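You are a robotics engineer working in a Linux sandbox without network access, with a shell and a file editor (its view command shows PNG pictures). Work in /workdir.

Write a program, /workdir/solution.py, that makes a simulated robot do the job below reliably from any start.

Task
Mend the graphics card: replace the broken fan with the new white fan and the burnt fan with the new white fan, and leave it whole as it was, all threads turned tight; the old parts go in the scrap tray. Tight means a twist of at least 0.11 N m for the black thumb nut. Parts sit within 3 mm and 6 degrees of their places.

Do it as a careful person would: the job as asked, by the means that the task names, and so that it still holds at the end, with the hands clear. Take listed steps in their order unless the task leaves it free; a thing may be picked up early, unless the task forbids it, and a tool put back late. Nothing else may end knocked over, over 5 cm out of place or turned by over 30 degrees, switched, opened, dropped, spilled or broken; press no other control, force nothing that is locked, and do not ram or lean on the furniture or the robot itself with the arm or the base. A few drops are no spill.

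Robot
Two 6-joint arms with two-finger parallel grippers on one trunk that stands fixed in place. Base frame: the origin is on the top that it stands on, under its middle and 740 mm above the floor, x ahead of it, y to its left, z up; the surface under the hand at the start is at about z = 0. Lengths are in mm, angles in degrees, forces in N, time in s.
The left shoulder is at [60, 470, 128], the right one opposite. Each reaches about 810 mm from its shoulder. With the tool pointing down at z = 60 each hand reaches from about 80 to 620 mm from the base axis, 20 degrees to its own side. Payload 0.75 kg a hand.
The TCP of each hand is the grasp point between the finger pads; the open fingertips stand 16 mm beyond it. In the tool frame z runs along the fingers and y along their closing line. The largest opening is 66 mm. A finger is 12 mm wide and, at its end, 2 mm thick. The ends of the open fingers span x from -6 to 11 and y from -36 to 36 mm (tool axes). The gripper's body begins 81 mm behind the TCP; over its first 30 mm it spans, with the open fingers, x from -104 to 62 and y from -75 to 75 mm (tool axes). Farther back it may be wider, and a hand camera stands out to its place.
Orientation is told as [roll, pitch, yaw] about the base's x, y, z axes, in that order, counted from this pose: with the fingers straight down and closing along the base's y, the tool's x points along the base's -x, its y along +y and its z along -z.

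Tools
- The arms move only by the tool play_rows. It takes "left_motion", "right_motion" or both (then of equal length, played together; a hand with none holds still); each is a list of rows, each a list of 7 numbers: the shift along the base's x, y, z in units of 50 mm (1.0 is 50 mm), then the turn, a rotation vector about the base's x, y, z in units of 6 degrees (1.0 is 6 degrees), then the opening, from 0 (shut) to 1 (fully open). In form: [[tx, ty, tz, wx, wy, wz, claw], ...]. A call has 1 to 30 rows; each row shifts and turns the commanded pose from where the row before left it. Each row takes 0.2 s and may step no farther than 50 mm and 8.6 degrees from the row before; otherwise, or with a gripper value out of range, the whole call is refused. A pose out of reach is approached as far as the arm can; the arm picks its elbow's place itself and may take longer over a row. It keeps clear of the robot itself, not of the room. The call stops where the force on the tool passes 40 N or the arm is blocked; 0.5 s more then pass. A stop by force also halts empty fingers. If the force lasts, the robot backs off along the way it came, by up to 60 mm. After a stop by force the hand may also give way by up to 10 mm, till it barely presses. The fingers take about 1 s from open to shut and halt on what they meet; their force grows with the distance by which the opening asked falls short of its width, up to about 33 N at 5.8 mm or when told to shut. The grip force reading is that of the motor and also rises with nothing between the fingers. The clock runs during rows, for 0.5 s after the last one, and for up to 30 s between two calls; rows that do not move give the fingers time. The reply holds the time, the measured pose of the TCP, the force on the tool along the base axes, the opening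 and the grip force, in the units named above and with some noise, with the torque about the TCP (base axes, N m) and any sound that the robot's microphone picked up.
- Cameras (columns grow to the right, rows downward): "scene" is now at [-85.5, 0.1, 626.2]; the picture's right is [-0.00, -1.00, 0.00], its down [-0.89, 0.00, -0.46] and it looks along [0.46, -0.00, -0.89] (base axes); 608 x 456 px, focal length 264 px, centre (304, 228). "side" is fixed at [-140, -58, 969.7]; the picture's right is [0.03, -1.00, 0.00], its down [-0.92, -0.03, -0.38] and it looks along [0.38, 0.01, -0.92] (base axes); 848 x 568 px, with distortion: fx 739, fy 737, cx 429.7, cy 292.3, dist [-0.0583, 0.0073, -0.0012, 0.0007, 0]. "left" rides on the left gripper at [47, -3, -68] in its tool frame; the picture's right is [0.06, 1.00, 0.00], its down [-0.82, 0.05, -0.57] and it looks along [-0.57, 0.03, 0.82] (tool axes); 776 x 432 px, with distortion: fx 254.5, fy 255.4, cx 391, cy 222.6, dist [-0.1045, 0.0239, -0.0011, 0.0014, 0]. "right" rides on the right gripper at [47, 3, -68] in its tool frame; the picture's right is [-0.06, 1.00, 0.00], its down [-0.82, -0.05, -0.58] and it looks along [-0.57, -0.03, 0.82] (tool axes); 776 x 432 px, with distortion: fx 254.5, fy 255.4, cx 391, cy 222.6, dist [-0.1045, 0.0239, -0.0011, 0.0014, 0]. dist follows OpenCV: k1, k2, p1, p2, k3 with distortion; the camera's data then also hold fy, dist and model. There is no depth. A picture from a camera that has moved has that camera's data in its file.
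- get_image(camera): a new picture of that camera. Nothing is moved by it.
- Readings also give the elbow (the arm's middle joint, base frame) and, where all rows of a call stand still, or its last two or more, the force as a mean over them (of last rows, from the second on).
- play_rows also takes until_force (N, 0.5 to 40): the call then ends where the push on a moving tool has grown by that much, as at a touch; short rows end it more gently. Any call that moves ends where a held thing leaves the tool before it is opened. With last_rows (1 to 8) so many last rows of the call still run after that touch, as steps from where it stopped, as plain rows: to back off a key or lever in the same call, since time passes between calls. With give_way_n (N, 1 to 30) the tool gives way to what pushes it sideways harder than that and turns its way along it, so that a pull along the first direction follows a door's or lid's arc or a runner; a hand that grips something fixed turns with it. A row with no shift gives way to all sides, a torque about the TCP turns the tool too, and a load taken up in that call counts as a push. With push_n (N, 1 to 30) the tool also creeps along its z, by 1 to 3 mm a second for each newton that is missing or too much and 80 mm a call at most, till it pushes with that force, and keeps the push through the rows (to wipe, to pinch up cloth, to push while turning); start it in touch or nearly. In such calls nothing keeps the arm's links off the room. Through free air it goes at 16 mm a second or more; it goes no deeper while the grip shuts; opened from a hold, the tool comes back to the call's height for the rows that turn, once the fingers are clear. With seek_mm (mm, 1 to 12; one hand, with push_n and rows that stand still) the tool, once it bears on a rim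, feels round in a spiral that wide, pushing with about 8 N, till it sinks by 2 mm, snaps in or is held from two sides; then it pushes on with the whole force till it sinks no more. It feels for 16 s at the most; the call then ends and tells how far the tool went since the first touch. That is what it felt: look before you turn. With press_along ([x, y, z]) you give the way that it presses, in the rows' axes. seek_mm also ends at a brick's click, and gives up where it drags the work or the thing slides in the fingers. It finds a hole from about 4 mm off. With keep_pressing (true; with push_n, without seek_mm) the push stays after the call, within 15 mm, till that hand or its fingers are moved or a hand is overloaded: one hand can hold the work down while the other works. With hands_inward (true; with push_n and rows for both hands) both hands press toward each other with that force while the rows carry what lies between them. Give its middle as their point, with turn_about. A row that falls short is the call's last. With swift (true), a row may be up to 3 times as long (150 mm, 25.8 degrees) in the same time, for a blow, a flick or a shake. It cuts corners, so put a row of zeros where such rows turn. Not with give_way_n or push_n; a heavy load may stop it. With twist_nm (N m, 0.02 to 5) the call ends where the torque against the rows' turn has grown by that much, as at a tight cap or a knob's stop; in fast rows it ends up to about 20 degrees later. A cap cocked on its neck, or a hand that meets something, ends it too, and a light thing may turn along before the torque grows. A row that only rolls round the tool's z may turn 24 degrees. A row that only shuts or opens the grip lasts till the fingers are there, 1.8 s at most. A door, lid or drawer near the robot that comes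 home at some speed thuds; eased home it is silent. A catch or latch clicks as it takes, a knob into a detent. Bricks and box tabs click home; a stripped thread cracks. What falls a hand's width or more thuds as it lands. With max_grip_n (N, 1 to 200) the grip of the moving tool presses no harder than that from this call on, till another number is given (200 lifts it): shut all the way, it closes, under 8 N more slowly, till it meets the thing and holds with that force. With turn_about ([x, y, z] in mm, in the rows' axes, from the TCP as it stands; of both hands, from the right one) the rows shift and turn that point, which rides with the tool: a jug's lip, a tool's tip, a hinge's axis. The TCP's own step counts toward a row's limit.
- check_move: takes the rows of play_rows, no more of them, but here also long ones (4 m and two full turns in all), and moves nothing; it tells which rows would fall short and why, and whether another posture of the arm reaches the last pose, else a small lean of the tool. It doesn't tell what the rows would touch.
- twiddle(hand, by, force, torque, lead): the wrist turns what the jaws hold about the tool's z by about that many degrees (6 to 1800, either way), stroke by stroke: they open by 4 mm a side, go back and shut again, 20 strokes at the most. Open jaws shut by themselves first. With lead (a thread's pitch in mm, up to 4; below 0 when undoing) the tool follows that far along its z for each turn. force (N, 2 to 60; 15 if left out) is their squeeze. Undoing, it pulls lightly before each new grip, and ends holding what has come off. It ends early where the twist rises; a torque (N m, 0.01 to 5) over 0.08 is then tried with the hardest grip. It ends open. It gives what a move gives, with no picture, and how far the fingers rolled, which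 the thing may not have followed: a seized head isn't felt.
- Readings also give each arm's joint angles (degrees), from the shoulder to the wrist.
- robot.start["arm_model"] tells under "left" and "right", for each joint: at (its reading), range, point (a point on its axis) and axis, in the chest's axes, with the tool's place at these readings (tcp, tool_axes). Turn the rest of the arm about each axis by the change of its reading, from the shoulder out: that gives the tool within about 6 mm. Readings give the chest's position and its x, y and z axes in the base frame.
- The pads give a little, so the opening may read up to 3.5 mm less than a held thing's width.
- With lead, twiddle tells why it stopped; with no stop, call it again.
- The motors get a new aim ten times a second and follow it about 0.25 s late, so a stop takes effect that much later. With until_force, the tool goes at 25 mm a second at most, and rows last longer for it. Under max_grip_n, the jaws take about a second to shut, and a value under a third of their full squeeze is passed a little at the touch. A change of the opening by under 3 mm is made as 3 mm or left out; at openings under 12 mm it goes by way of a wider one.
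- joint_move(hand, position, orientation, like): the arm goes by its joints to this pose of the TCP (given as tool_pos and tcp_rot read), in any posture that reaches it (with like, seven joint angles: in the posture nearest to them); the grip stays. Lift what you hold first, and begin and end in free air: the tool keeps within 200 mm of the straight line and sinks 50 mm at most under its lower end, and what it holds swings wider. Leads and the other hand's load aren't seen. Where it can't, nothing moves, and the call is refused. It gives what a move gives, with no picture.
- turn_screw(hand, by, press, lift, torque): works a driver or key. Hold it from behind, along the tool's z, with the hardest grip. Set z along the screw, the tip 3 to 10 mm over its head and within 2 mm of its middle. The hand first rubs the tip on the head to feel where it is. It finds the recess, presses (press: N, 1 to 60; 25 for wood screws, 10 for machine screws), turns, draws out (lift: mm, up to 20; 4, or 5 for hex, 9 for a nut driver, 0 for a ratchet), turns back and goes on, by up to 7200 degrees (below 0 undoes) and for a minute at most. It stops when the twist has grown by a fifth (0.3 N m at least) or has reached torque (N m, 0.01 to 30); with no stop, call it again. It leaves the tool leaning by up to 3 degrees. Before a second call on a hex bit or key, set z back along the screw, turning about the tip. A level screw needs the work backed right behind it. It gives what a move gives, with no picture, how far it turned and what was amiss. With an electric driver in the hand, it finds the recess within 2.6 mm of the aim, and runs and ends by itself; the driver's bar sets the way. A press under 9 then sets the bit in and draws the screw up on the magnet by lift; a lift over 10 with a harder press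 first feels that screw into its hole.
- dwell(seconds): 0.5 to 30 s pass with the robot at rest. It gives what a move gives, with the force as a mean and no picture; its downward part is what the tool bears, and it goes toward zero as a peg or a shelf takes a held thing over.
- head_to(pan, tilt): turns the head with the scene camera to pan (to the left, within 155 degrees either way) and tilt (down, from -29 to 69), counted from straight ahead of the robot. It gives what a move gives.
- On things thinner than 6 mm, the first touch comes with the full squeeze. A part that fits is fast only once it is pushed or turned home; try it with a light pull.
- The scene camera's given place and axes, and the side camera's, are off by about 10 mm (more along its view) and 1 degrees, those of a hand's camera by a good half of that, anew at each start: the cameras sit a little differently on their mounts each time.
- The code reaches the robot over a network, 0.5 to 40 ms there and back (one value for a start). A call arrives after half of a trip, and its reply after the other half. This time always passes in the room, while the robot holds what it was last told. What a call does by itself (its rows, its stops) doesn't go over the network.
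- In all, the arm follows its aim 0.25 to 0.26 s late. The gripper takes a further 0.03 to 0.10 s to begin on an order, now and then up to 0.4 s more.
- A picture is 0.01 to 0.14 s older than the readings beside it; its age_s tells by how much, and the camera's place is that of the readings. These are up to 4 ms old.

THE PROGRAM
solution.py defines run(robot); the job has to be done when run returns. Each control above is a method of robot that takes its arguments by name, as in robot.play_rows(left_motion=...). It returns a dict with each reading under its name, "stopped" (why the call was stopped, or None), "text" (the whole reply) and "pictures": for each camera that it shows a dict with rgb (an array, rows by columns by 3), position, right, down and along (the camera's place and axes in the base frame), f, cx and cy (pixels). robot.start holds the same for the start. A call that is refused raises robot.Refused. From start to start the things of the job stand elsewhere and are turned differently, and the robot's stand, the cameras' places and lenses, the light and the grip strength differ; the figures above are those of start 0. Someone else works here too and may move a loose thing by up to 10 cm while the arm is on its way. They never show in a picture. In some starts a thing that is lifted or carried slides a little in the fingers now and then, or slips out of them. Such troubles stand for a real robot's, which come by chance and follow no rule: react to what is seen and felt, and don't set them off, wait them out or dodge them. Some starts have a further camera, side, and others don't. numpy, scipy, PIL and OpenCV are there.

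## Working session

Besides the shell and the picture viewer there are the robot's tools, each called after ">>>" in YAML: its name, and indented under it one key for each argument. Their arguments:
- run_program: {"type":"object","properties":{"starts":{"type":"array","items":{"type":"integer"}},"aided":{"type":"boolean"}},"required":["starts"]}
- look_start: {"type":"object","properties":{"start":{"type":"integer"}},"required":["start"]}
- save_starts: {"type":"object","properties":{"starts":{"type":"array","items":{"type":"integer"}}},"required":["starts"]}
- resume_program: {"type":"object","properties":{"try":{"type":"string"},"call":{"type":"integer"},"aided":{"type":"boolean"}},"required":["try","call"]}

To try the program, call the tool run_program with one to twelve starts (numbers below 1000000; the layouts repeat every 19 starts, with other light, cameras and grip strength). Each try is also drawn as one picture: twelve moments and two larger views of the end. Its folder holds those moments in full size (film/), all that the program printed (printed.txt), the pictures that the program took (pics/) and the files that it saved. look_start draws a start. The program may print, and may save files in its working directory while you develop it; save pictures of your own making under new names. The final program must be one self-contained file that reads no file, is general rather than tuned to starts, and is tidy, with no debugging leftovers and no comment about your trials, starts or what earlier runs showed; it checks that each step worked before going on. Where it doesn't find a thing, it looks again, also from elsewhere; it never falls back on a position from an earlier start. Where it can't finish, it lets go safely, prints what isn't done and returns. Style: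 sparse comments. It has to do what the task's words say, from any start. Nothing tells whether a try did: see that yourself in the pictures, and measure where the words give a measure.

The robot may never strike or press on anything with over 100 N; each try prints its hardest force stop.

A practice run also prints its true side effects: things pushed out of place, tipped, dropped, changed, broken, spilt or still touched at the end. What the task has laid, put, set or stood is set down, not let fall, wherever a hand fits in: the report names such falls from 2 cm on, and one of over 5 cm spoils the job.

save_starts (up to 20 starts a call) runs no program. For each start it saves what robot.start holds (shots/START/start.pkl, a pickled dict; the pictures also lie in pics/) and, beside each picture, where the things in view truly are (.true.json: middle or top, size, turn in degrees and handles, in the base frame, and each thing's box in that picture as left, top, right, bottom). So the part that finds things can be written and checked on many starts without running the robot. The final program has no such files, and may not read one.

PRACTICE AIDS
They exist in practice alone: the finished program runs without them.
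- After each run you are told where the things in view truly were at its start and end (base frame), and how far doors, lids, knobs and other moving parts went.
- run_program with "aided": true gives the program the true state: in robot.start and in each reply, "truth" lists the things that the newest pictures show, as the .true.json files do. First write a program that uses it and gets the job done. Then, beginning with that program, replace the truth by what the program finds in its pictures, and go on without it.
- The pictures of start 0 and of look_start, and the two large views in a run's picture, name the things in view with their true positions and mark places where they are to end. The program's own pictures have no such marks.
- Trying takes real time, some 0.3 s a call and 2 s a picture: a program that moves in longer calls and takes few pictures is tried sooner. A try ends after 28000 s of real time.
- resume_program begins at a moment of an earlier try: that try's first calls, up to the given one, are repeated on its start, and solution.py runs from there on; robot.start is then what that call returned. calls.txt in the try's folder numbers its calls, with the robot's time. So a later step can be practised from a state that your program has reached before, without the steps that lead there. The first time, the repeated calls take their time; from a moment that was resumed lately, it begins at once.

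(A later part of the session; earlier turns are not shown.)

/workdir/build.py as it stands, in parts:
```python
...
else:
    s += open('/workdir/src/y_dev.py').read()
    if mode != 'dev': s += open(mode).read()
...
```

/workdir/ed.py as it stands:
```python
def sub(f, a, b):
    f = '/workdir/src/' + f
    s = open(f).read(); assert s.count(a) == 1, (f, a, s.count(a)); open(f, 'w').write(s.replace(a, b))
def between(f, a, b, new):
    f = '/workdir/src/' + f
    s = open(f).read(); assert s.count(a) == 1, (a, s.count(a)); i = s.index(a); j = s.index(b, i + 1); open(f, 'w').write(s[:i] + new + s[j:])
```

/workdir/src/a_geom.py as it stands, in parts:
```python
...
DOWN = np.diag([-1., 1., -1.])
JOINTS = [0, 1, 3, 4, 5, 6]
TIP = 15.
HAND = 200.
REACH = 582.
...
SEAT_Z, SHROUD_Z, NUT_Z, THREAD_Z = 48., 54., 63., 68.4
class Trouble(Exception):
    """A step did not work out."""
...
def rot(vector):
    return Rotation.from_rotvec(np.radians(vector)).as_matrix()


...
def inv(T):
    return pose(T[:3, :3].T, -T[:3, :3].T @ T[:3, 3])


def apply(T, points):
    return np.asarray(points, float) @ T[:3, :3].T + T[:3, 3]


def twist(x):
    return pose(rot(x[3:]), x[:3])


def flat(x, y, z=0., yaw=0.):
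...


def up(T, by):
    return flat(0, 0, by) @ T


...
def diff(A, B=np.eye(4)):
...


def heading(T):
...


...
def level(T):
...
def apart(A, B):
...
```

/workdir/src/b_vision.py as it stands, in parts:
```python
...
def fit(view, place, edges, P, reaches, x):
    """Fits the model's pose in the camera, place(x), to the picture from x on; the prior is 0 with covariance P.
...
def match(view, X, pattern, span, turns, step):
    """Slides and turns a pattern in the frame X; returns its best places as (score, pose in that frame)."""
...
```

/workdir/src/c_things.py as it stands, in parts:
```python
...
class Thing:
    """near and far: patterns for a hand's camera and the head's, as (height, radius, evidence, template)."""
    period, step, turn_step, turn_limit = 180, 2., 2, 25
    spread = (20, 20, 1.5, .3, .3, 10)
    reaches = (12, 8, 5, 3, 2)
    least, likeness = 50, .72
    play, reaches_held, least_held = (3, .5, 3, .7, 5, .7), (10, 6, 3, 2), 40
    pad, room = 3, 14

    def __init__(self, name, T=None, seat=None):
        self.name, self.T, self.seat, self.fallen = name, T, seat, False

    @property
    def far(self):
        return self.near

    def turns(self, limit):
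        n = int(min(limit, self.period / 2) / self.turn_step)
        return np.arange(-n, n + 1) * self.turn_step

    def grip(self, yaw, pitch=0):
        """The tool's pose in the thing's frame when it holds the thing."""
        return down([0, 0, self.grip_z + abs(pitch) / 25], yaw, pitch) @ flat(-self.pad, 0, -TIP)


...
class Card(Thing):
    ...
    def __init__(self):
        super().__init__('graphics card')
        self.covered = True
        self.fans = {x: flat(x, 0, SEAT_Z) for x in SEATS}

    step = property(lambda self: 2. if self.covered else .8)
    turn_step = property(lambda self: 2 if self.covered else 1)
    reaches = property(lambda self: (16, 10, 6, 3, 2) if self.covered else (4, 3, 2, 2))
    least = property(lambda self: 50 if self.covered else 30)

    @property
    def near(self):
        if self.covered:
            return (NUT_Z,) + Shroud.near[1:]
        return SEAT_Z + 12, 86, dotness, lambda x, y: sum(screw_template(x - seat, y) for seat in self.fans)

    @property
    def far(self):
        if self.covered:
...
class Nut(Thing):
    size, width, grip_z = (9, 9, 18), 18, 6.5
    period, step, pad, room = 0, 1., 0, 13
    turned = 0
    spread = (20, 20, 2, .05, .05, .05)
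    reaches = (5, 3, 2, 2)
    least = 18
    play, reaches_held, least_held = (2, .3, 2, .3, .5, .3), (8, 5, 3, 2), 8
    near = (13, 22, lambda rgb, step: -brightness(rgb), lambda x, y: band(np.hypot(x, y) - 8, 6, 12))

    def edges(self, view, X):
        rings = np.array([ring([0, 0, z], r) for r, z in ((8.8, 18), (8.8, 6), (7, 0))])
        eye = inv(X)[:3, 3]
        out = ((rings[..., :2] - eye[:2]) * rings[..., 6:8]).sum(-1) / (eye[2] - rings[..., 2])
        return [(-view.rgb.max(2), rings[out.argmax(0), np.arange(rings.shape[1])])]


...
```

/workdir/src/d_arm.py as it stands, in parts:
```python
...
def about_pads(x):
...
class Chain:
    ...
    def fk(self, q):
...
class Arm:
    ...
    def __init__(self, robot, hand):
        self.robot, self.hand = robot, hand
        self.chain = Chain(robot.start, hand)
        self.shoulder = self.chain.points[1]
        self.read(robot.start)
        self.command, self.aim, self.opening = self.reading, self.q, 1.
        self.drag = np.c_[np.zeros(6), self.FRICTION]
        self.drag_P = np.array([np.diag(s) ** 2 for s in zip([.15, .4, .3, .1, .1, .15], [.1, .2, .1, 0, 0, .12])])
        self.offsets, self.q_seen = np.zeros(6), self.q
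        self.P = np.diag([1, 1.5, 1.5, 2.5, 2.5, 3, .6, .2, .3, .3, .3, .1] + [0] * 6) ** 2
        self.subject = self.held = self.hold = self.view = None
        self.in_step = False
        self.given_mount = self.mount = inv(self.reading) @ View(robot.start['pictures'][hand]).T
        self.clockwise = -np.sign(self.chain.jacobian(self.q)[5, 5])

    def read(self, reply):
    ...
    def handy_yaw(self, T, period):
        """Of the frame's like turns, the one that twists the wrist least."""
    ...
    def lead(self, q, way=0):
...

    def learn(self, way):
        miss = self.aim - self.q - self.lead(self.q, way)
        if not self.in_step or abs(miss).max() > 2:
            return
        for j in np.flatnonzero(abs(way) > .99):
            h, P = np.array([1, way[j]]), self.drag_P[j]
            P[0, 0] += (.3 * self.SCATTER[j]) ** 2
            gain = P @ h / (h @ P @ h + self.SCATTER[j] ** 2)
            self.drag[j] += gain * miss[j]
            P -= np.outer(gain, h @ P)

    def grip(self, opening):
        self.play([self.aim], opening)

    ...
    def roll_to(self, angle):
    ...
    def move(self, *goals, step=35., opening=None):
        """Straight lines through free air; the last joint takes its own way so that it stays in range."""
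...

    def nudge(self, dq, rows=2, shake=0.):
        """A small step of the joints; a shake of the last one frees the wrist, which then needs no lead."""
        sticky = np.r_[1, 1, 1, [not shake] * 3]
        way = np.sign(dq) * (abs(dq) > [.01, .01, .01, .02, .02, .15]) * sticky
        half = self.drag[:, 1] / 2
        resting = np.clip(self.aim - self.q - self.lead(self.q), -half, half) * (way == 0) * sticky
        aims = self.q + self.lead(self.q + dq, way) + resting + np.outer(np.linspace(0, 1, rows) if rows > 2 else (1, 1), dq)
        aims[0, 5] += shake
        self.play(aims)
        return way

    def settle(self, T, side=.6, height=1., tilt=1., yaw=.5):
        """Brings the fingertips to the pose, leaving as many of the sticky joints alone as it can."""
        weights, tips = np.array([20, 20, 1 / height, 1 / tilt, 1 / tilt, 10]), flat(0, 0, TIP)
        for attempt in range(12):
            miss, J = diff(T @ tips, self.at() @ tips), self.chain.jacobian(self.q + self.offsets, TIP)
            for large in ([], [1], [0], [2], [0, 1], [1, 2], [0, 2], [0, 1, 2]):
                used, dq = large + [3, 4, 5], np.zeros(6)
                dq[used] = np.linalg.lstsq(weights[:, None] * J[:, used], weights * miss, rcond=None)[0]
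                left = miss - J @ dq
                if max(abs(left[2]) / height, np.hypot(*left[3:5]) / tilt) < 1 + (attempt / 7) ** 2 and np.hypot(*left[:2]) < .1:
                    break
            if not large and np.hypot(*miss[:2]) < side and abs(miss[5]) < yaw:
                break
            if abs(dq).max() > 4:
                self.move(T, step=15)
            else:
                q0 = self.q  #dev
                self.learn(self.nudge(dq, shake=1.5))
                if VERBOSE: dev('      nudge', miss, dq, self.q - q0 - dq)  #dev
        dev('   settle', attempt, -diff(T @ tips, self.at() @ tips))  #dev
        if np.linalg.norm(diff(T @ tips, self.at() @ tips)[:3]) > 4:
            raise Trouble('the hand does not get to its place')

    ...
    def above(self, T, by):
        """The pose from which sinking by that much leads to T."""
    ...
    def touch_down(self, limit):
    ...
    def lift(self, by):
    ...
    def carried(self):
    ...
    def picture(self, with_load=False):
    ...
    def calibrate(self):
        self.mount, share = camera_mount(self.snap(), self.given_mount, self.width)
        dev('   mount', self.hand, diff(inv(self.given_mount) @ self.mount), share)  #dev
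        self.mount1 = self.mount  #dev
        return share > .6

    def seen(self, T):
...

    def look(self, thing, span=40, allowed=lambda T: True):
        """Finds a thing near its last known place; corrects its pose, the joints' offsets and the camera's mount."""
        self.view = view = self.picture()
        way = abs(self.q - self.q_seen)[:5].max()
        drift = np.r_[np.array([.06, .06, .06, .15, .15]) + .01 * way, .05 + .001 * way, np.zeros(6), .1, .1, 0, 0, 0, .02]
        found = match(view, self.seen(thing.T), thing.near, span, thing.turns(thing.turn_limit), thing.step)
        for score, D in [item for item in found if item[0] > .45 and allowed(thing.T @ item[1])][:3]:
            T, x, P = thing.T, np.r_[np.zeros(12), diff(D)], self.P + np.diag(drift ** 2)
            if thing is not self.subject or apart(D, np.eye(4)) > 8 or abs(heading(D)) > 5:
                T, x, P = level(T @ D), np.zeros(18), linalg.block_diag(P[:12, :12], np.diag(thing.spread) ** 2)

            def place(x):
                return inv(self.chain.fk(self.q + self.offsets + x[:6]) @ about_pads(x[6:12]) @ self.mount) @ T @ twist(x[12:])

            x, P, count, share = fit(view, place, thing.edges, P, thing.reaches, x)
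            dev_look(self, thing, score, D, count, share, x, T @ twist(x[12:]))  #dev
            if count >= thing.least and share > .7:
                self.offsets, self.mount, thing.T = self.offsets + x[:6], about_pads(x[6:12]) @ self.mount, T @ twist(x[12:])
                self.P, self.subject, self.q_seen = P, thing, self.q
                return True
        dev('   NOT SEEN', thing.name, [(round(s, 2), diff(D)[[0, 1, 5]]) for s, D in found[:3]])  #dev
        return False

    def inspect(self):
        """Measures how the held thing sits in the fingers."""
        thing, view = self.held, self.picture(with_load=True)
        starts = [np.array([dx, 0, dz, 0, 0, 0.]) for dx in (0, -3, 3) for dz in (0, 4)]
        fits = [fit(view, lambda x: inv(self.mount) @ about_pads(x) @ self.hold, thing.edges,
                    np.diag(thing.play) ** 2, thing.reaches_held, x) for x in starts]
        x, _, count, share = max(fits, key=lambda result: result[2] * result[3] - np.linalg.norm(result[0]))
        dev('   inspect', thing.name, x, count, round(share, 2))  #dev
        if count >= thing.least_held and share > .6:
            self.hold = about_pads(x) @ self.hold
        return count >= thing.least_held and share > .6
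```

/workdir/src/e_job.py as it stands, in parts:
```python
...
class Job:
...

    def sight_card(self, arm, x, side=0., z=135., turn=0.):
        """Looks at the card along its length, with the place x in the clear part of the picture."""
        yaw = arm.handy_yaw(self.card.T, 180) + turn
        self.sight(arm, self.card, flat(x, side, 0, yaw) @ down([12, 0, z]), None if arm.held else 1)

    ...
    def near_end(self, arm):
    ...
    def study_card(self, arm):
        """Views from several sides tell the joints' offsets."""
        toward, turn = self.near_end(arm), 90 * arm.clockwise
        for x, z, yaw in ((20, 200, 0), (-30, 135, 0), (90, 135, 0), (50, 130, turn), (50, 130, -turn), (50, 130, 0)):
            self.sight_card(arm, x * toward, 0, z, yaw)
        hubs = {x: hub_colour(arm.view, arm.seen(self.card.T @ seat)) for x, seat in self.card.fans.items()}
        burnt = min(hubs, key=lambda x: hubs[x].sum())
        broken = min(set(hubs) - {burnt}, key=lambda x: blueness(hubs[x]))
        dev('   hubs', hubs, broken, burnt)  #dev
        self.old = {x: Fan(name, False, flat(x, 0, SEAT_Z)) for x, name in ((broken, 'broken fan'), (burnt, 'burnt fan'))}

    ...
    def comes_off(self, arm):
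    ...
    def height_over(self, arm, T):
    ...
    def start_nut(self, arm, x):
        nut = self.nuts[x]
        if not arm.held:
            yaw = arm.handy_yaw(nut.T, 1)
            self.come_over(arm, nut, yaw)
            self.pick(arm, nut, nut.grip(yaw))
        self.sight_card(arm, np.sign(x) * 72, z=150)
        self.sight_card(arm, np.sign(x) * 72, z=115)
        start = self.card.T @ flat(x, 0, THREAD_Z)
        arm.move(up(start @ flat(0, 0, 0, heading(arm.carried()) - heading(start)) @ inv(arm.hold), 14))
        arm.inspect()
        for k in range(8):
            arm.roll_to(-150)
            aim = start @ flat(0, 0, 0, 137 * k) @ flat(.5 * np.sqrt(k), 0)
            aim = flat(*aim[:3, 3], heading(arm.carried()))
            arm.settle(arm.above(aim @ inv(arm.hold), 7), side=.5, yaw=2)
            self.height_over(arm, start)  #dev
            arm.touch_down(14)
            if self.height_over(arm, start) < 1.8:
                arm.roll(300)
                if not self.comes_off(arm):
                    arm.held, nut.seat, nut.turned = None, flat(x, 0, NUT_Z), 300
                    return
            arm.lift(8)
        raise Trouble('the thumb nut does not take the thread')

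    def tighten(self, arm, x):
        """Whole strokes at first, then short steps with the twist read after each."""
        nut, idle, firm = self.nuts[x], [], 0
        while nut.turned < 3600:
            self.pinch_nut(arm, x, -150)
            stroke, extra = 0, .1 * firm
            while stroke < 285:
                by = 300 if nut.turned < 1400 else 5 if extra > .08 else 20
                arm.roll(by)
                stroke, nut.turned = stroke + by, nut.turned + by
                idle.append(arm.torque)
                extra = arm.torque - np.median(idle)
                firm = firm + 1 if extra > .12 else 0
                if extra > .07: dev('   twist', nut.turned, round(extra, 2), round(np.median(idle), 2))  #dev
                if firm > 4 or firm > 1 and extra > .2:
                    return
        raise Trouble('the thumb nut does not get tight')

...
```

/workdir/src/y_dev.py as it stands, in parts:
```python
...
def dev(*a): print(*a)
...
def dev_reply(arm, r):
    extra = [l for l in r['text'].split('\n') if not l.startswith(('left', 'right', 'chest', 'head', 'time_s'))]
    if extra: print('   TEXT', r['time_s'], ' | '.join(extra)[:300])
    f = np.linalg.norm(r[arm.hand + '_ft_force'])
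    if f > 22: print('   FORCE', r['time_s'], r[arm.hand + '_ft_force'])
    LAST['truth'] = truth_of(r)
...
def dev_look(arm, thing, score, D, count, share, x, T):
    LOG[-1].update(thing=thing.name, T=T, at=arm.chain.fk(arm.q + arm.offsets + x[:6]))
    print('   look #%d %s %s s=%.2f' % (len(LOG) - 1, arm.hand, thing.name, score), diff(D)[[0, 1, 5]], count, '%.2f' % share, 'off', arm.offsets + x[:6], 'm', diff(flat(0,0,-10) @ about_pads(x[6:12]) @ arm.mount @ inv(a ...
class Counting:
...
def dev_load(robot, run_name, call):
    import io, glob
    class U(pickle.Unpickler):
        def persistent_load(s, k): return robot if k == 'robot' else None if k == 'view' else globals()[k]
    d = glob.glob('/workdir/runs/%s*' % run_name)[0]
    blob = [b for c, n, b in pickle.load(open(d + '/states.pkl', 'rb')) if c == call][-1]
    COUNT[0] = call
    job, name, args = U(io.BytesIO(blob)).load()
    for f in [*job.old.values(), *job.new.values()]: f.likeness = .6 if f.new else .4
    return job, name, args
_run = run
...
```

```bash
cd /workdir && for s in 0 21; do cut -c1-200 runs/027_start$s/printed.txt; done
```

```text
STEP wake t 0.0 0.0
   call 0
   mount left [-0.26 -3.26 -4.6   0.04 -0.41 -0.63] 0.984375
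STEP wake t 4.9 0.0
   call 4
   mount right [ 0.33  2.14  3.15 -0.29 -0.07  0.02] 0.9921875
STEP survey t 4.9 8.8
   call 8
   candidates graphics card [(0.74, array([232., -40.])), (0.27, array([ 236., -272.])), (0.27, array([ 716., -440.])), (0.23, array([ 420., -144.])), (0.2, array([ 636., -344.]))]
   candidates scrap tray [(0.99, array([ 244., -328.])), (0.72, array([ 756., -508.])), (0.46, array([268., -76.])), (0.33, array([400., 552.])), (0.18, array([ 668., -284.]))]
STEP study_card t 4.9 8.8
   call 10
   look #3 left graphics card s=0.88 [-12.  12.   2.] 153 1.00 off [-0.09  0.23 -0.03  0.68 -1.66  0.17] m [ 0.01  0.    0.    0.   -0.04] T [243.53 -38.46   0.   -84.31   0.  ]
   look #4 left graphics card s=0.90 [0. 0. 0.] 161 1.00 off [-0.12  0.28 -0.08  0.59 -1.57 -0.48] m [ 0.01  0.    0.01  0.01 -0.04] T [244.1  -38.52   0.   -84.94   0.  ]
   look #5 left graphics card s=0.82 [-2.  0.  0.] 106 1.00 off [ 0.01  0.13 -0.06  0.45 -1.59 -0.29] m [ 0.    0.    0.01  0.02 -0.03] T [244.22 -37.97   0.   -84.78   0.  ]
   look #6 left graphics card s=0.85 [-2.  0.  0.] 194 1.00 off [ 0.16  0.58 -0.79  0.55 -0.92  0.07] m [ 0.01 -0.    0.01  0.05 -0.04] T [243.62 -38.56   0.   -84.43   0.  ]
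   look #7 left graphics card s=0.91 [0. 0. 0.] 184 0.95 off [ 0.16  0.55 -0.89  0.17 -0.77 -0.1 ] m [ 0.31 -0.01  0.01  0.26 -0.14] T [244.05 -37.72   0.   -84.59   0.  ]
   look #8 left graphics card s=0.93 [0. 0. 0.] 195 0.99 off [ 0.15  0.58 -0.94  0.2  -0.73 -0.25] m [ 0.28  0.03  0.01  0.3  -0.09] T [244.1  -38.1    0.   -84.69   0.  ]
   look #9 left graphics card s=0.89 [-2.  0.  0.] 197 1.00 off [ 0.11  0.64 -0.94  0.32 -0.87 -0.29] m [ 0.09  0.05  0.01  0.27 -0.07] T [243.98 -37.99   0.   -84.81   0.  ]
   hubs {-58: array([212.57, 185.58, 143.64], dtype=float32), 0: array([223.28, 209.54, 197.39], dtype=float32), 58: array([114.  ,  74.81,  53.58], dtype=float32)} -58 58
   look #10 left graphics card s=0.88 [-2.  0.  0.] 183 1.00 off [ 0.12  0.58 -0.92  0.28 -0.81 -0.24] m [ 0.06  0.05  0.01  0.27 -0.05] T [243.92 -37.86   0.   -84.79   0.  ]
left roll roll 1 [ 0.02  0.08 -0.07  0.03 -0.14 -0.01] 184 [0.16 0.36 0.17 0.43]
left roll roll 49 [-0.31  0.04 -0.21 -0.02 -0.44 -0.19] 151 [0.22 0.34 0.22 0.39]
left roll roll 99 [ 1.72  0.15  2.35  0.71  0.08 -0.46] 113 [0.35 0.24 0.35 0.17]
left roll roll 149 [-0.54  0.07  0.9  -0.   -1.05 -0.14] 159 [0.27 0.23 0.22 0.26]
left roll roll 101 [ 1.14 -0.01  1.94  0.54  0.17 -0.56] 109 [0.31 0.24 0.34 0.16]
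left roll roll 51 [-0.48 -0.   -0.3   0.02 -0.51 -0.04] 149 [0.22 0.33 0.23 0.38]
left roll roll 1 [-0.03 -0.28 -0.49  0.02 -0.07 -0.06] 184 [0.17 0.36 0.18 0.43]
left roll roll -49 [-0.27 -0.14  0.13 -0.07  0.01 -0.09] 159 [0.24 0.22 0.19 0.21]
left roll roll -99 [ 0.01  0.22  0.28 -0.1   0.45 -0.03] 174 [0.26 0.16 0.22 0.17]
left roll roll -149 [ 0.02  0.16 -0.09 -0.05  0.27 -0.  ] 136 [0.21 0.42 0.18 0.5 ]
left roll roll -101 [ 0.11  0.32  0.33 -0.13  0.52 -0.14] 171 [0.27 0.18 0.22 0.18]
left roll roll -51 [-0.16  0.04  0.01  0.02 -0.09 -0.23] 161 [0.24 0.2  0.17 0.17]
left roll roll -1 [-0.25 -0.1  -0.34  0.04 -0.14 -0.1 ] 182 [0.17 0.35 0.18 0.42]
left [20, 0, 0] roll 15 [-0.11  0.11 -0.13  0.06 -0.16 -0.05] 183 [0.15 0.4  0.16 0.47]
left [-20, 0, 0] roll 15 [-0.21 -0.04 -0.12  0.06 -0.1  -0.07] 186 [0.15 0.41 0.16 0.49]
left [0, 20, 0] roll 15 [-0.    0.   -0.48  0.02 -0.17 -0.07] 183 [0.15 0.41 0.16 0.48]
left [0, -20, 0] roll 15 [ 0.02  0.12 -0.06  0.1  -0.09 -0.07] 184 [0.15 0.4  0.16 0.48]
left [0, 0, 20] roll 15 [-0.04 -0.13 -0.16  0.11 -0.01 -0.08] 184 [0.15 0.38 0.16 0.47]
left [0, 0, -8] roll 15 [-0.26  0.08 -0.24  0.11 -0.21 -0.06] 183 [0.15 0.42 0.17 0.48]
left [20, 0, 0] roll 15 [-0.27 -0.07 -0.06  0.05 -0.15 -0.05] 181 [0.16 0.41 0.16 0.48]
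left [-20, 0, 0] roll 15 [-0.18  0.06 -0.2   0.02 -0.14 -0.03] 184 [0.15 0.4  0.16 0.48]
left [0, 20, 0] roll 15 [ 0.01 -0.18 -0.36  0.05 -0.08 -0.06] 185 [0.15 0.4  0.16 0.48]
left [0, -20, 0] roll 15 [-0.14 -0.11 -0.23  0.07 -0.12 -0.  ] 182 [0.16 0.41 0.16 0.48]
left [0, 0, 20] roll 15 [-0.33  0.02 -0.15  0.09 -0.13 -0.07] 182 [0.16 0.4  0.16 0.48]
left [0, 0, -8] roll 15 [-0.3   0.16  0.07  0.16 -0.16 -0.06] 181 [0.17 0.43 0.17 0.49]
STEP study_card t 62.7 8.8
   call 76
   look #36 right graphics card s=0.90 [-14.  -4.  -4.] 166 1.00 off [ 0.05  0.3   0.19 -0.43  1.85  0.14] m [-0.01 -0.   -0.   -0.01  0.04] T [235.6  -38.73   0.   -87.97   0.  ]
   look #37 right graphics card s=0.86 [ 2. -4.  0.] 105 1.00 off [ 0.03  0.01  0.5  -0.73  1.91 -2.19] m [-0.02 -0.    0.   -0.    0.04] T [235.16 -40.89   0.   -85.63   0.  ]
   look #38 right graphics card s=0.90 [2. 0. 0.] 193 1.00 off [-0.04 -0.36  0.97 -0.67  1.5  -2.38] m [-0.02 -0.   -0.   -0.01  0.03] T [235.97 -41.79   0.   -85.55   0.  ]
   look #39 right graphics card s=0.91 [0. 0. 0.] 184 0.99 off [-0.07 -0.29  0.86 -1.02  1.34 -2.56] m [-0.07 -0.01  0.   -0.2   0.06] T [237.55 -41.26   0.   -85.28   0.  ]
   look #40 right graphics card s=0.94 [0. 0. 0.] 187 0.99 off [-0.   -0.24  0.82 -0.86  1.44 -2.48] m [-0.09  0.02 -0.   -0.15  0.09] T [236.26 -41.15   0.   -85.33   0.  ]
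   look #41 right graphics card s=0.91 [0. 0. 0.] 182 1.00 off [-0.01 -0.23  0.83 -0.86  1.44 -2.47] m [-0.08  0.02 -0.   -0.16  0.07] T [236.47 -41.15   0.   -85.38   0.  ]
   hubs {-58: array([234.15, 215.7 , 174.76], dtype=float32), 0: array([247.15, 243.09, 234.67], dtype=float32), 58: array([123.64,  81.55,  55.53], dtype=float32)} -58 58
   look #42 right graphics card s=0.91 [2. 0. 0.] 168 1.00 off [-0.05 -0.22  0.81 -0.86  1.4  -2.52] m [-0.08  0.03 -0.   -0.16  0.06] T [236.42 -41.15   0.   -85.34   0.  ]
right roll roll -0 [-0.22 -0.06 -0.04 -0.01  0.1   0.04] 177 [0.18 0.33 0.21 0.37]
right roll roll 49 [-0.26 -0.19  0.38 -0.16  0.29 -0.15] 154 [0.26 0.22 0.14 0.14]
right roll roll 99 [ 0.3  -0.29  0.52 -0.02  0.93 -0.06] 150 [0.28 0.24 0.17 0.26]
right roll roll 150 [-0.15 -0.82  0.32  0.21  0.02 -0.03] 115 [0.24 0.44 0.17 0.53]
right roll roll 101 [ 0.44 -0.32  0.65 -0.01  0.94  0.02] 148 [0.28 0.25 0.17 0.27]
right roll roll 51 [-0.29  0.19  0.33 -0.11  0.37  0.02] 151 [0.26 0.22 0.15 0.15]
right roll roll 0 [-0.17  0.09 -0.17  0.1   0.13  0.06] 147 [0.19 0.33 0.21 0.37]
right roll roll -49 [-0.34  0.06 -0.18  0.09 -0.1   0.1 ] 168 [0.2  0.36 0.19 0.41]
right roll roll -99 [ 0.58 -0.48  1.08  0.35  0.24 -0.08] 134 [0.31 0.28 0.18 0.23]
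right roll roll -149 [-0.53 -0.65  0.96  0.13 -1.18  0.02] 163 [0.28 0.19 0.18 0.2 ]
right roll roll -101 [ 0.77 -0.48  1.16  0.38  0.34 -0.18] 132 [0.32 0.29 0.19 0.23]
right roll roll -50 [-0.18  0.01 -0.14  0.02 -0.12 -0.08] 169 [0.2  0.36 0.19 0.4 ]
right roll roll -1 [ 0.    0.11 -0.22  0.05  0.13 -0.01] 177 [0.18 0.33 0.21 0.37]
right [20, 0, 0] roll -26 [-0.32 -0.03 -0.04 -0.01  0.08 -0.01] 167 [0.18 0.36 0.16 0.45]
right [-20, 0, 0] roll -26 [-0.34 -0.14 -0.1  -0.02  0.09  0.03] 169 [0.19 0.39 0.17 0.45]
right [0, 20, 0] roll -26 [-0.2   0.05 -0.13  0.03  0.04  0.02] 169 [0.18 0.37 0.16 0.45]
right [0, -20, 0] roll -26 [-0.21 -0.07 -0.09 -0.01  0.1   0.03] 168 [0.18 0.38 0.16 0.45]
right [0, 0, 20] roll -26 [-0.1   0.11 -0.13  0.01 -0.01  0.03] 169 [0.18 0.38 0.16 0.45]
right [0, 0, -8] roll -26 [-0.06  0.15 -0.17  0.    0.16  0.07] 169 [0.18 0.38 0.16 0.45]
right [20, 0, 0] roll -26 [-0.47 -0.12 -0.28 -0.03  0.08  0.  ] 169 [0.18 0.38 0.16 0.45]
right [-20, 0, 0] roll -26 [-0.26  0.22  0.05  0.04  0.03  0.06] 167 [0.18 0.39 0.17 0.46]
right [0, 20, 0] roll -26 [-0.29  0.25 -0.13  0.02  0.04  0.08] 168 [0.19 0.38 0.16 0.45]
right [0, -20, 0] roll -27 [-0.26  0.04 -0.07 -0.02  0.1   0.  ] 168 [0.18 0.39 0.16 0.45]
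right [0, 0, 20] roll -26 [-0.32 -0.22 -0.1  -0.02  0.03  0.02] 169 [0.18 0.36 0.16 0.44]
right [0, 0, -8] roll -26 [-0.25 -0.2  -0.23 -0.01  0.04  0.06] 168 [0.18 0.38 0.16 0.45]
STEP wake t 0.0 0.0
   call 0
   mount left [-1.36  1.32 13.86  0.35  0.16 -0.41] 0.9765625
STEP wake t 4.5 0.0
   call 4
   mount right [-2.72 -2.59 -2.59 -0.02 -0.23  0.43] 0.9140625
STEP survey t 4.5 8.9
   call 8
   candidates graphics card [(0.75, array([224.,  16.])), (0.34, array([ 752., -392.])), (0.26, array([ 248., -212.])), (0.25, array([448.,  16.])), (0.19, array([ 680., -160.]))]
   candidates scrap tray [(0.91, array([ 256., -264.])), (0.48, array([232., -12.])), (0.47, array([ 760., -340.])), (0.44, array([ 760., -460.])), (0.21, array([732., -40.]))]
STEP study_card t 4.5 8.9
   call 10
   look #3 left graphics card s=0.91 [  0. -10.   0.] 159 1.00 off [ 0.15  0.21  0.16 -1.13  1.5  -0.03] m [-0.01  0.   -0.    0.    0.04] T [ 216.59   32.26   -0.   -107.07    0.  ]
   look #4 left graphics card s=0.85 [-2. -2.  0.] 102 1.00 off [ 0.09  0.19  0.14 -1.04  1.73 -1.09] m [-0.02  0.    0.   -0.    0.05] T [ 215.97   33.78    0.   -108.07    0.  ]
   look #5 left graphics card s=0.87 [-2. -2.  0.] 192 0.99 off [ 0.14  0.47 -0.26 -0.82  2.17 -0.6 ] m [-0.02  0.    0.    0.    0.04] T [ 214.76   33.72    0.   -107.57    0.  ]
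   look #6 left graphics card s=0.92 [0. 0. 0.] 170 0.99 off [ 0.16  0.44 -0.21 -0.99  1.95 -0.72] m [-0.06 -0.01  0.    0.07  0.11] T [ 215.25   33.32    0.   -107.71    0.  ]
   look #7 left graphics card s=0.91 [0. 0. 0.] 179 1.00 off [ 0.21  0.55 -0.37 -0.94  2.1  -0.94] m [-0.12  0.04  0.    0.15  0.23] T [ 214.92   32.6     0.   -107.82    0.  ]
   look #8 left graphics card s=0.88 [-2.  0.  0.] 172 1.00 off [ 0.11  0.55 -0.4  -0.82  2.05 -0.99] m [-0.13  0.06  0.    0.13  0.22] T [ 214.97   32.64    0.   -107.91    0.  ]
   hubs {-58: array([255.  , 250.07, 210.13], dtype=float32), 0: array([255.  , 255.  , 254.98], dtype=float32), 58: array([192.59, 162.46, 135.77], dtype=float32)} -58 58
   look #9 left graphics card s=0.86 [-2.  0.  0.] 163 1.00 off [ 0.08  0.54 -0.37 -0.76  2.06 -0.95] m [-0.12  0.06  0.    0.13  0.21] T [ 214.99   32.71    0.   -107.86    0.  ]
left roll roll 0 [ 0.09 -0.44  0.05 -0.09 -0.02 -0.33] 138 [0.23 0.37 0.21 0.4 ]
left roll roll 49 [-0.1  -0.29  0.08  0.01 -0.11  0.59] 159 [0.19 0.44 0.16 0.5 ]
left roll roll 99 [-0.66  0.01  0.28 -0.21 -0.64  0.41] 141 [0.31 0.27 0.16 0.26]
left roll roll 150 [-0.21 -0.06  1.   -0.08 -0.85  0.48] 165 [0.28 0.16 0.17 0.14]
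left roll roll 101 [-0.65  0.11  0.46 -0.28 -0.82 -0.59] 142 [0.31 0.26 0.17 0.24]
left roll roll 51 [ 0.44 -0.64  0.26 -0.22 -0.09 -0.49] 161 [0.18 0.39 0.16 0.45]
left roll roll 1 [ 0.28 -0.32 -0.27 -0.1  -0.07 -0.81] 140 [0.23 0.36 0.21 0.4 ]
left roll roll -49 [-0.01 -0.45  0.72  0.35  0.3  -0.52] 147 [0.29 0.18 0.18 0.14]
left roll roll -99 [ 0.86 -0.45  0.3   0.19  0.69 -1.12] 120 [0.3  0.36 0.23 0.42]
left roll roll -149 [ 0.18  0.34 -0.01 -0.12  0.01 -0.48] 112 [0.22 0.43 0.17 0.5 ]
left roll roll -101 [ 0.78 -0.17  0.16  0.15  0.49  0.73] 117 [0.29 0.38 0.21 0.42]
left roll roll -51 [0.09 0.05 0.54 0.33 0.27 0.67] 148 [0.27 0.18 0.18 0.13]
left roll roll -0 [ 0.23 -0.13  0.19 -0.03  0.16  0.64] 137 [0.25 0.36 0.21 0.41]
left [20, 0, 0] roll 38 [ 0.13 -0.23  0.31 -0.03 -0.    0.03] 161 [0.17 0.37 0.16 0.45]
left [-20, 0, 0] roll 39 [-0.12 -0.46 -0.03  0.1  -0.03  0.09] 165 [0.18 0.41 0.16 0.47]
left [0, 20, 0] roll 39 [-0.2  -0.06 -0.01 -0.03 -0.    0.02] 165 [0.17 0.38 0.15 0.45]
left [0, -20, 0] roll 39 [-0.12 -0.32  0.26  0.04  0.   -0.  ] 164 [0.17 0.39 0.15 0.46]
left [0, 0, 20] roll 39 [ 0.26 -0.14  0.16 -0.   -0.02  0.07] 164 [0.16 0.38 0.15 0.46]
left [0, 0, -8] roll 39 [-0.11 -0.23  0.06  0.05  0.03  0.07] 165 [0.17 0.4  0.15 0.47]
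left [20, 0, 0] roll 38 [ 0.26 -0.05  0.19  0.01  0.11  0.06] 161 [0.17 0.38 0.16 0.44]
left [-20, 0, 0] roll 38 [ 0.12 -0.2  -0.01  0.13 -0.01  0.09] 162 [0.18 0.43 0.16 0.5 ]
left [0, 20, 0] roll 38 [-0.05 -0.08  0.13 -0.    0.03 -0.02] 161 [0.17 0.42 0.16 0.47]
left [0, -20, 0] roll 39 [ 0.08 -0.56  0.51  0.02  0.12  0.08] 164 [0.18 0.42 0.16 0.47]
left [0, 0, 20] roll 39 [ 0.08 -0.17  0.08  0.12  0.03  0.02] 163 [0.17 0.4  0.16 0.46]
left [0, 0, -8] roll 39 [-0.22 -0.06 -0.05  0.02  0.    0.04] 163 [0.17 0.38 0.15 0.44]
STEP study_card t 61.9 8.9
   call 74
   look #35 right graphics card s=0.87 [-10. -12.  -4.] 168 1.00 off [ 0.29  0.48  0.37 -2.52  1.28  0.11] m [-0.01  0.   -0.    0.05  0.03] T [ 213.88   30.84   -0.   -111.35    0.  ]
   look #36 right graphics card s=0.86 [ 2. -2.  0.] 106 1.00 off [ 0.52  0.38  0.39 -3.84  1.6  -2.4 ] m [-0.03  0.    0.01  0.01  0.05] T [ 217.33   27.35    0.   -108.92    0.  ]
   look #37 right graphics card s=0.90 [2. 2. 0.] 195 1.00 off [ 0.69  0.36  0.45 -4.29  1.33 -2.5 ] m [-0.03  0.    0.01  0.03  0.05] T [ 218.48   26.85    0.   -108.83    0.  ]
   look #38 right graphics card s=0.93 [0. 0. 0.] 189 0.98 off [ 0.65  0.28  0.43 -4.67  1.58 -2.63] m [-0.07  0.01  0.01 -0.15  0.01] T [ 219.62   26.18    0.   -108.69    0.  ]
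   look #39 right graphics card s=0.94 [0. 0. 0.] 190 0.99 off [ 0.7   0.31  0.38 -4.46  1.61 -2.38] m [ 0.08  0.05  0.01 -0.09  0.02] T [ 218.58   26.32    0.   -108.87    0.  ]
   look #40 right graphics card s=0.90 [0. 0. 0.] 193 1.00 off [ 0.66  0.34  0.4  -4.52  1.56 -2.45] m [ 0.13  0.04  0.01 -0.08 -0.01] T [ 219.1    26.27    0.   -108.87    0.  ]
   hubs {-58: array([235.68, 203.12, 157.82], dtype=float32), 0: array([254.54, 236.2 , 218.6 ], dtype=float32), 58: array([133.24,  84.78,  57.36], dtype=float32)} -58 58
   look #41 right graphics card s=0.91 [0. 0. 0.] 178 1.00 off [ 0.66  0.37  0.4  -4.51  1.56 -2.43] m [ 0.13  0.04  0.01 -0.08 -0.01] T [ 219.3    26.27    0.   -108.9     0.  ]
right roll roll 0 [ 0.14  0.15 -0.12 -0.02  0.03 -0.13] 174 [0.18 0.39 0.16 0.46]
right roll roll 50 [0.49 0.32 0.6  0.39 0.61 0.77] 151 [0.24 0.31 0.16 0.32]
right roll roll 99 [0.36 0.01 0.32 0.11 0.13 0.55] 171 [0.23 0.17 0.18 0.11]
right roll roll 149 [ 0.8  -0.46  0.51  0.4   0.56  0.29] 132 [0.26 0.3  0.23 0.36]
right roll roll 100 [ 0.94  0.09  0.58  0.11  0.06 -1.13] 173 [0.23 0.18 0.2  0.12]
right roll roll 50 [ 0.38 -0.19  0.64  0.26  0.57 -0.84] 154 [0.25 0.28 0.16 0.3 ]
right roll roll 0 [ 0.11  0.28  0.07  0.02  0.01 -0.63] 171 [0.19 0.39 0.16 0.46]
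right roll roll -49 [-0.32  0.1   0.92 -0.21 -1.   -0.5 ] 152 [0.31 0.36 0.23 0.36]
right roll roll -100 [ 0.59 -0.14  1.15 -0.51 -0.53 -0.65] 154 [0.26 0.17 0.24 0.16]
right roll roll -150 [-0.16 -0.61  0.05  0.01 -0.43 -0.21] 125 [0.23 0.36 0.21 0.42]
right roll roll -101 [ 0.14 -0.19  1.03 -0.41 -0.52  0.64] 159 [0.26 0.17 0.23 0.16]
right roll roll -51 [ 0.44  0.48  0.97 -0.01 -0.42  0.74] 145 [0.31 0.32 0.21 0.34]
right roll roll -1 [ 0.1   0.36 -0.13  0.03 -0.06  0.57] 171 [0.19 0.39 0.17 0.46]
right [20, 0, 0] roll 4 [ 0.12  0.17 -0.3   0.02 -0.04  0.02] 170 [0.18 0.35 0.15 0.45]
right [-20, 0, 0] roll 4 [-0.04 -0.01  0.05  0.12 -0.07 -0.15] 179 [0.16 0.4  0.16 0.46]
right [0, 20, 0] roll 4 [-0.08  0.87  0.08  0.03 -0.06 -0.02] 173 [0.18 0.39 0.16 0.46]
right [0, -20, 0] roll 3 [ 0.17  0.22  0.05 -0.   -0.08 -0.02] 179 [0.16 0.4  0.16 0.46]
right [0, 0, 20] roll 4 [ 0.18  0.21 -0.04 -0.02 -0.13 -0.02] 177 [0.17 0.39 0.16 0.46]
right [0, 0, -8] roll 4 [ 0.05  0.36 -0.34 -0.05 -0.04  0.03] 179 [0.17 0.39 0.16 0.46]
right [20, 0, 0] roll 4 [-0.12  0.13  0.02  0.06 -0.03  0.01] 177 [0.17 0.39 0.16 0.46]
right [-20, 0, 0] roll 4 [ 0.01  0.29  0.35 -0.04 -0.11  0.01] 177 [0.17 0.38 0.16 0.46]
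right [0, 20, 0] roll 3 [ 0.08  0.21  0.21 -0.01 -0.08 -0.02] 177 [0.17 0.38 0.16 0.46]
right [0, -20, 0] roll 4 [ 0.11  0.14 -0.07 -0.05 -0.07 -0.02] 173 [0.18 0.38 0.16 0.45]
right [0, 0, 20] roll 4 [ 0.28  0.25  0.1   0.03 -0.07  0.02] 174 [0.18 0.39 0.16 0.46]
right [0, 0, -8] roll 4 [ 0.17  0.34 -0.23 -0.   -0.08  0.03] 172 [0.19 0.4  0.16 0.46]
```

```bash
cd /workdir && python3 - <<'EOF'
exec(open('/workdir/ed.py').read())
sub('d_arm.py', '''np.diag([1, 1.5, 1.5, 2.5, 2.5, 3, .6, .2, .3, .3, .3, .1] + [0] * 6) ** 2''', '''np.diag([1, 1.5, 1.5, 2.5, 2.5, 3] + [0] * 6) ** 2''')
sub('d_arm.py', '''        self.mount1 = self.mount  #dev
''', '')
between('d_arm.py', '    def look(', '    def inspect(', '''    def look(self, thing, span=40, allowed=lambda T: True):
        """Finds a thing near its last known place; corrects its pose and the joints' offsets."""
        self.view = view = self.picture()
        way = abs(self.q - self.q_seen)[:5].max()
        drift = np.r_[np.array([.06, .06, .06, .15, .15]) + .01 * way, .05 + .001 * way, .1, .1, 0, 0, 0, .02]
        found = match(view, self.seen(thing.T), thing.near, span, thing.turns(thing.turn_limit), thing.step)
        for score, D in [item for item in found if item[0] > .45 and allowed(thing.T @ item[1])][:3]:
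            T, x, P = thing.T, np.r_[np.zeros(6), diff(D)], self.P + np.diag(drift ** 2)
            if thing is not self.subject or apart(D, np.eye(4)) > 8 or abs(heading(D)) > 5:
                T, x, P = level(T @ D), np.zeros(12), linalg.block_diag(P[:6, :6], np.diag(thing.spread) ** 2)

            def place(x):
                return inv(self.chain.fk(self.q + self.offsets + x[:6]) @ self.mount) @ T @ twist(x[6:])

            x, P, count, share = fit(view, place, thing.edges, P, thing.reaches, x)
            dev_look(self, thing, score, D, count, share, x, T @ twist(x[6:]))  #dev
            if count >= thing.least and share > .7:
                self.offsets, thing.T = self.offsets + x[:6], T @ twist(x[6:])
                self.P, self.subject, self.q_seen = P, thing, self.q
                return True
        dev('   NOT SEEN', thing.name, [(round(float(s), 2), diff(D)[[0, 1, 5]]) for s, D in found[:3]])  #dev
        return False

''')
sub('y_dev.py', " 'm', diff(flat(0,0,-10) @ about_pads(x[6:12]) @ arm.mount @ inv(arm.mount1) @ flat(0,0,10))[:5],", "")
sub('y_dev.py', "    for f in [*job.old.values(), *job.new.values()]: f.likeness = .6 if f.new else .4\n", "")
sub('y_dev.py', "'head', 'time_s'))]", "'head', 'time_s', 'stops so far'))]")
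between('d_arm.py', '    def learn(', '    def grip(', '''    def learn(self, way, freed=False):
        miss = self.aim - self.q - self.lead(self.q, way)
        if not self.in_step or abs(miss).max() > 2:
            return
        for j in np.flatnonzero((abs(way) > .99) | WRIST & freed):
            h, P = np.array([1, way[j]]), self.drag_P[j]
            P[0, 0] += (.3 * self.SCATTER[j]) ** 2
            gain = P @ h / (h @ P @ h + self.SCATTER[j] ** 2)
            self.drag[j] += gain * miss[j]
            P -= np.outer(gain, h @ P)

''')
sub('d_arm.py', 'self.learn(self.nudge(dq, shake=1.5))', 'self.learn(self.nudge(dq, shake=True), freed=True)')
sub('d_arm.py', 'def nudge(self, dq, rows=2, shake=0.):', 'def nudge(self, dq, rows=2, shake=False):')
sub('d_arm.py', "        sticky = np.r_[1, 1, 1, [not shake] * 3]\n", "        sticky = ~(WRIST & shake)\n")
sub('d_arm.py', "aims[0, 5] += shake", "aims[0, 5] += 1.5 * shake")
sub('a_geom.py', "JOINTS = [0, 1, 3, 4, 5, 6]\n", "JOINTS = [0, 1, 3, 4, 5, 6]\nWRIST = np.arange(6) > 2\n")
between('e_job.py', '''        """Views from several sides''', '        hubs = {', '''        """Views from several places tell the joints' offsets; the hubs' colours tell the bad fans."""
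        for x, z in ((20, 200), (-30, 135), (90, 135), (50, 130)):
            self.sight_card(arm, x * self.near_end(arm), z=z)
''')
sub('e_job.py', "side=0., z=135., turn=0.):", "side=0., z=135.):")
sub('e_job.py', "yaw = arm.handy_yaw(self.card.T, 180) + turn", "yaw = arm.handy_yaw(self.card.T, 180)")
sub('c_things.py', "least, likeness = 50, .72", "least, likeness = 50, .55")
sub('c_things.py', "    least = property(lambda self: 50 if self.covered else 30)\n", "    least = property(lambda self: 50 if self.covered else 30)\n    likeness = property(lambda self: .55 if self.covered else .8)\n")
sub('c_things.py', "    least = 18\n", "    least, likeness = 18, .85\n")
between('e_job.py', '''        start = self.card.T @ flat(x, 0, THREAD_Z)
        arm.move(up(start @ flat''', '    def tighten(', '''        start = flat(*apply(self.card.T, [x, 0, THREAD_Z]), heading(arm.carried()))
        arm.move(up(start @ inv(arm.hold), 14))
        arm.inspect()
        for k in range(8):
            aim = flat(*rot([0, 0, 137 * k])[0] * .65 * np.sqrt(k)) @ start
            arm.settle(arm.above(aim @ inv(arm.hold), 6.5), side=.5, yaw=2)
            self.height_over(arm, start)  #dev
            arm.touch_down(14)
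            if self.height_over(arm, start) < 1.8:
                arm.roll_to(160)
                if not self.comes_off(arm):
                    arm.held, nut.seat, nut.turned = None, flat(x, 0, NUT_Z), 150
                    return
            arm.lift(8)
        raise Trouble('the thumb nut does not take the thread')

''')
EOF
python3 build.py
```

```text
(no output)
```

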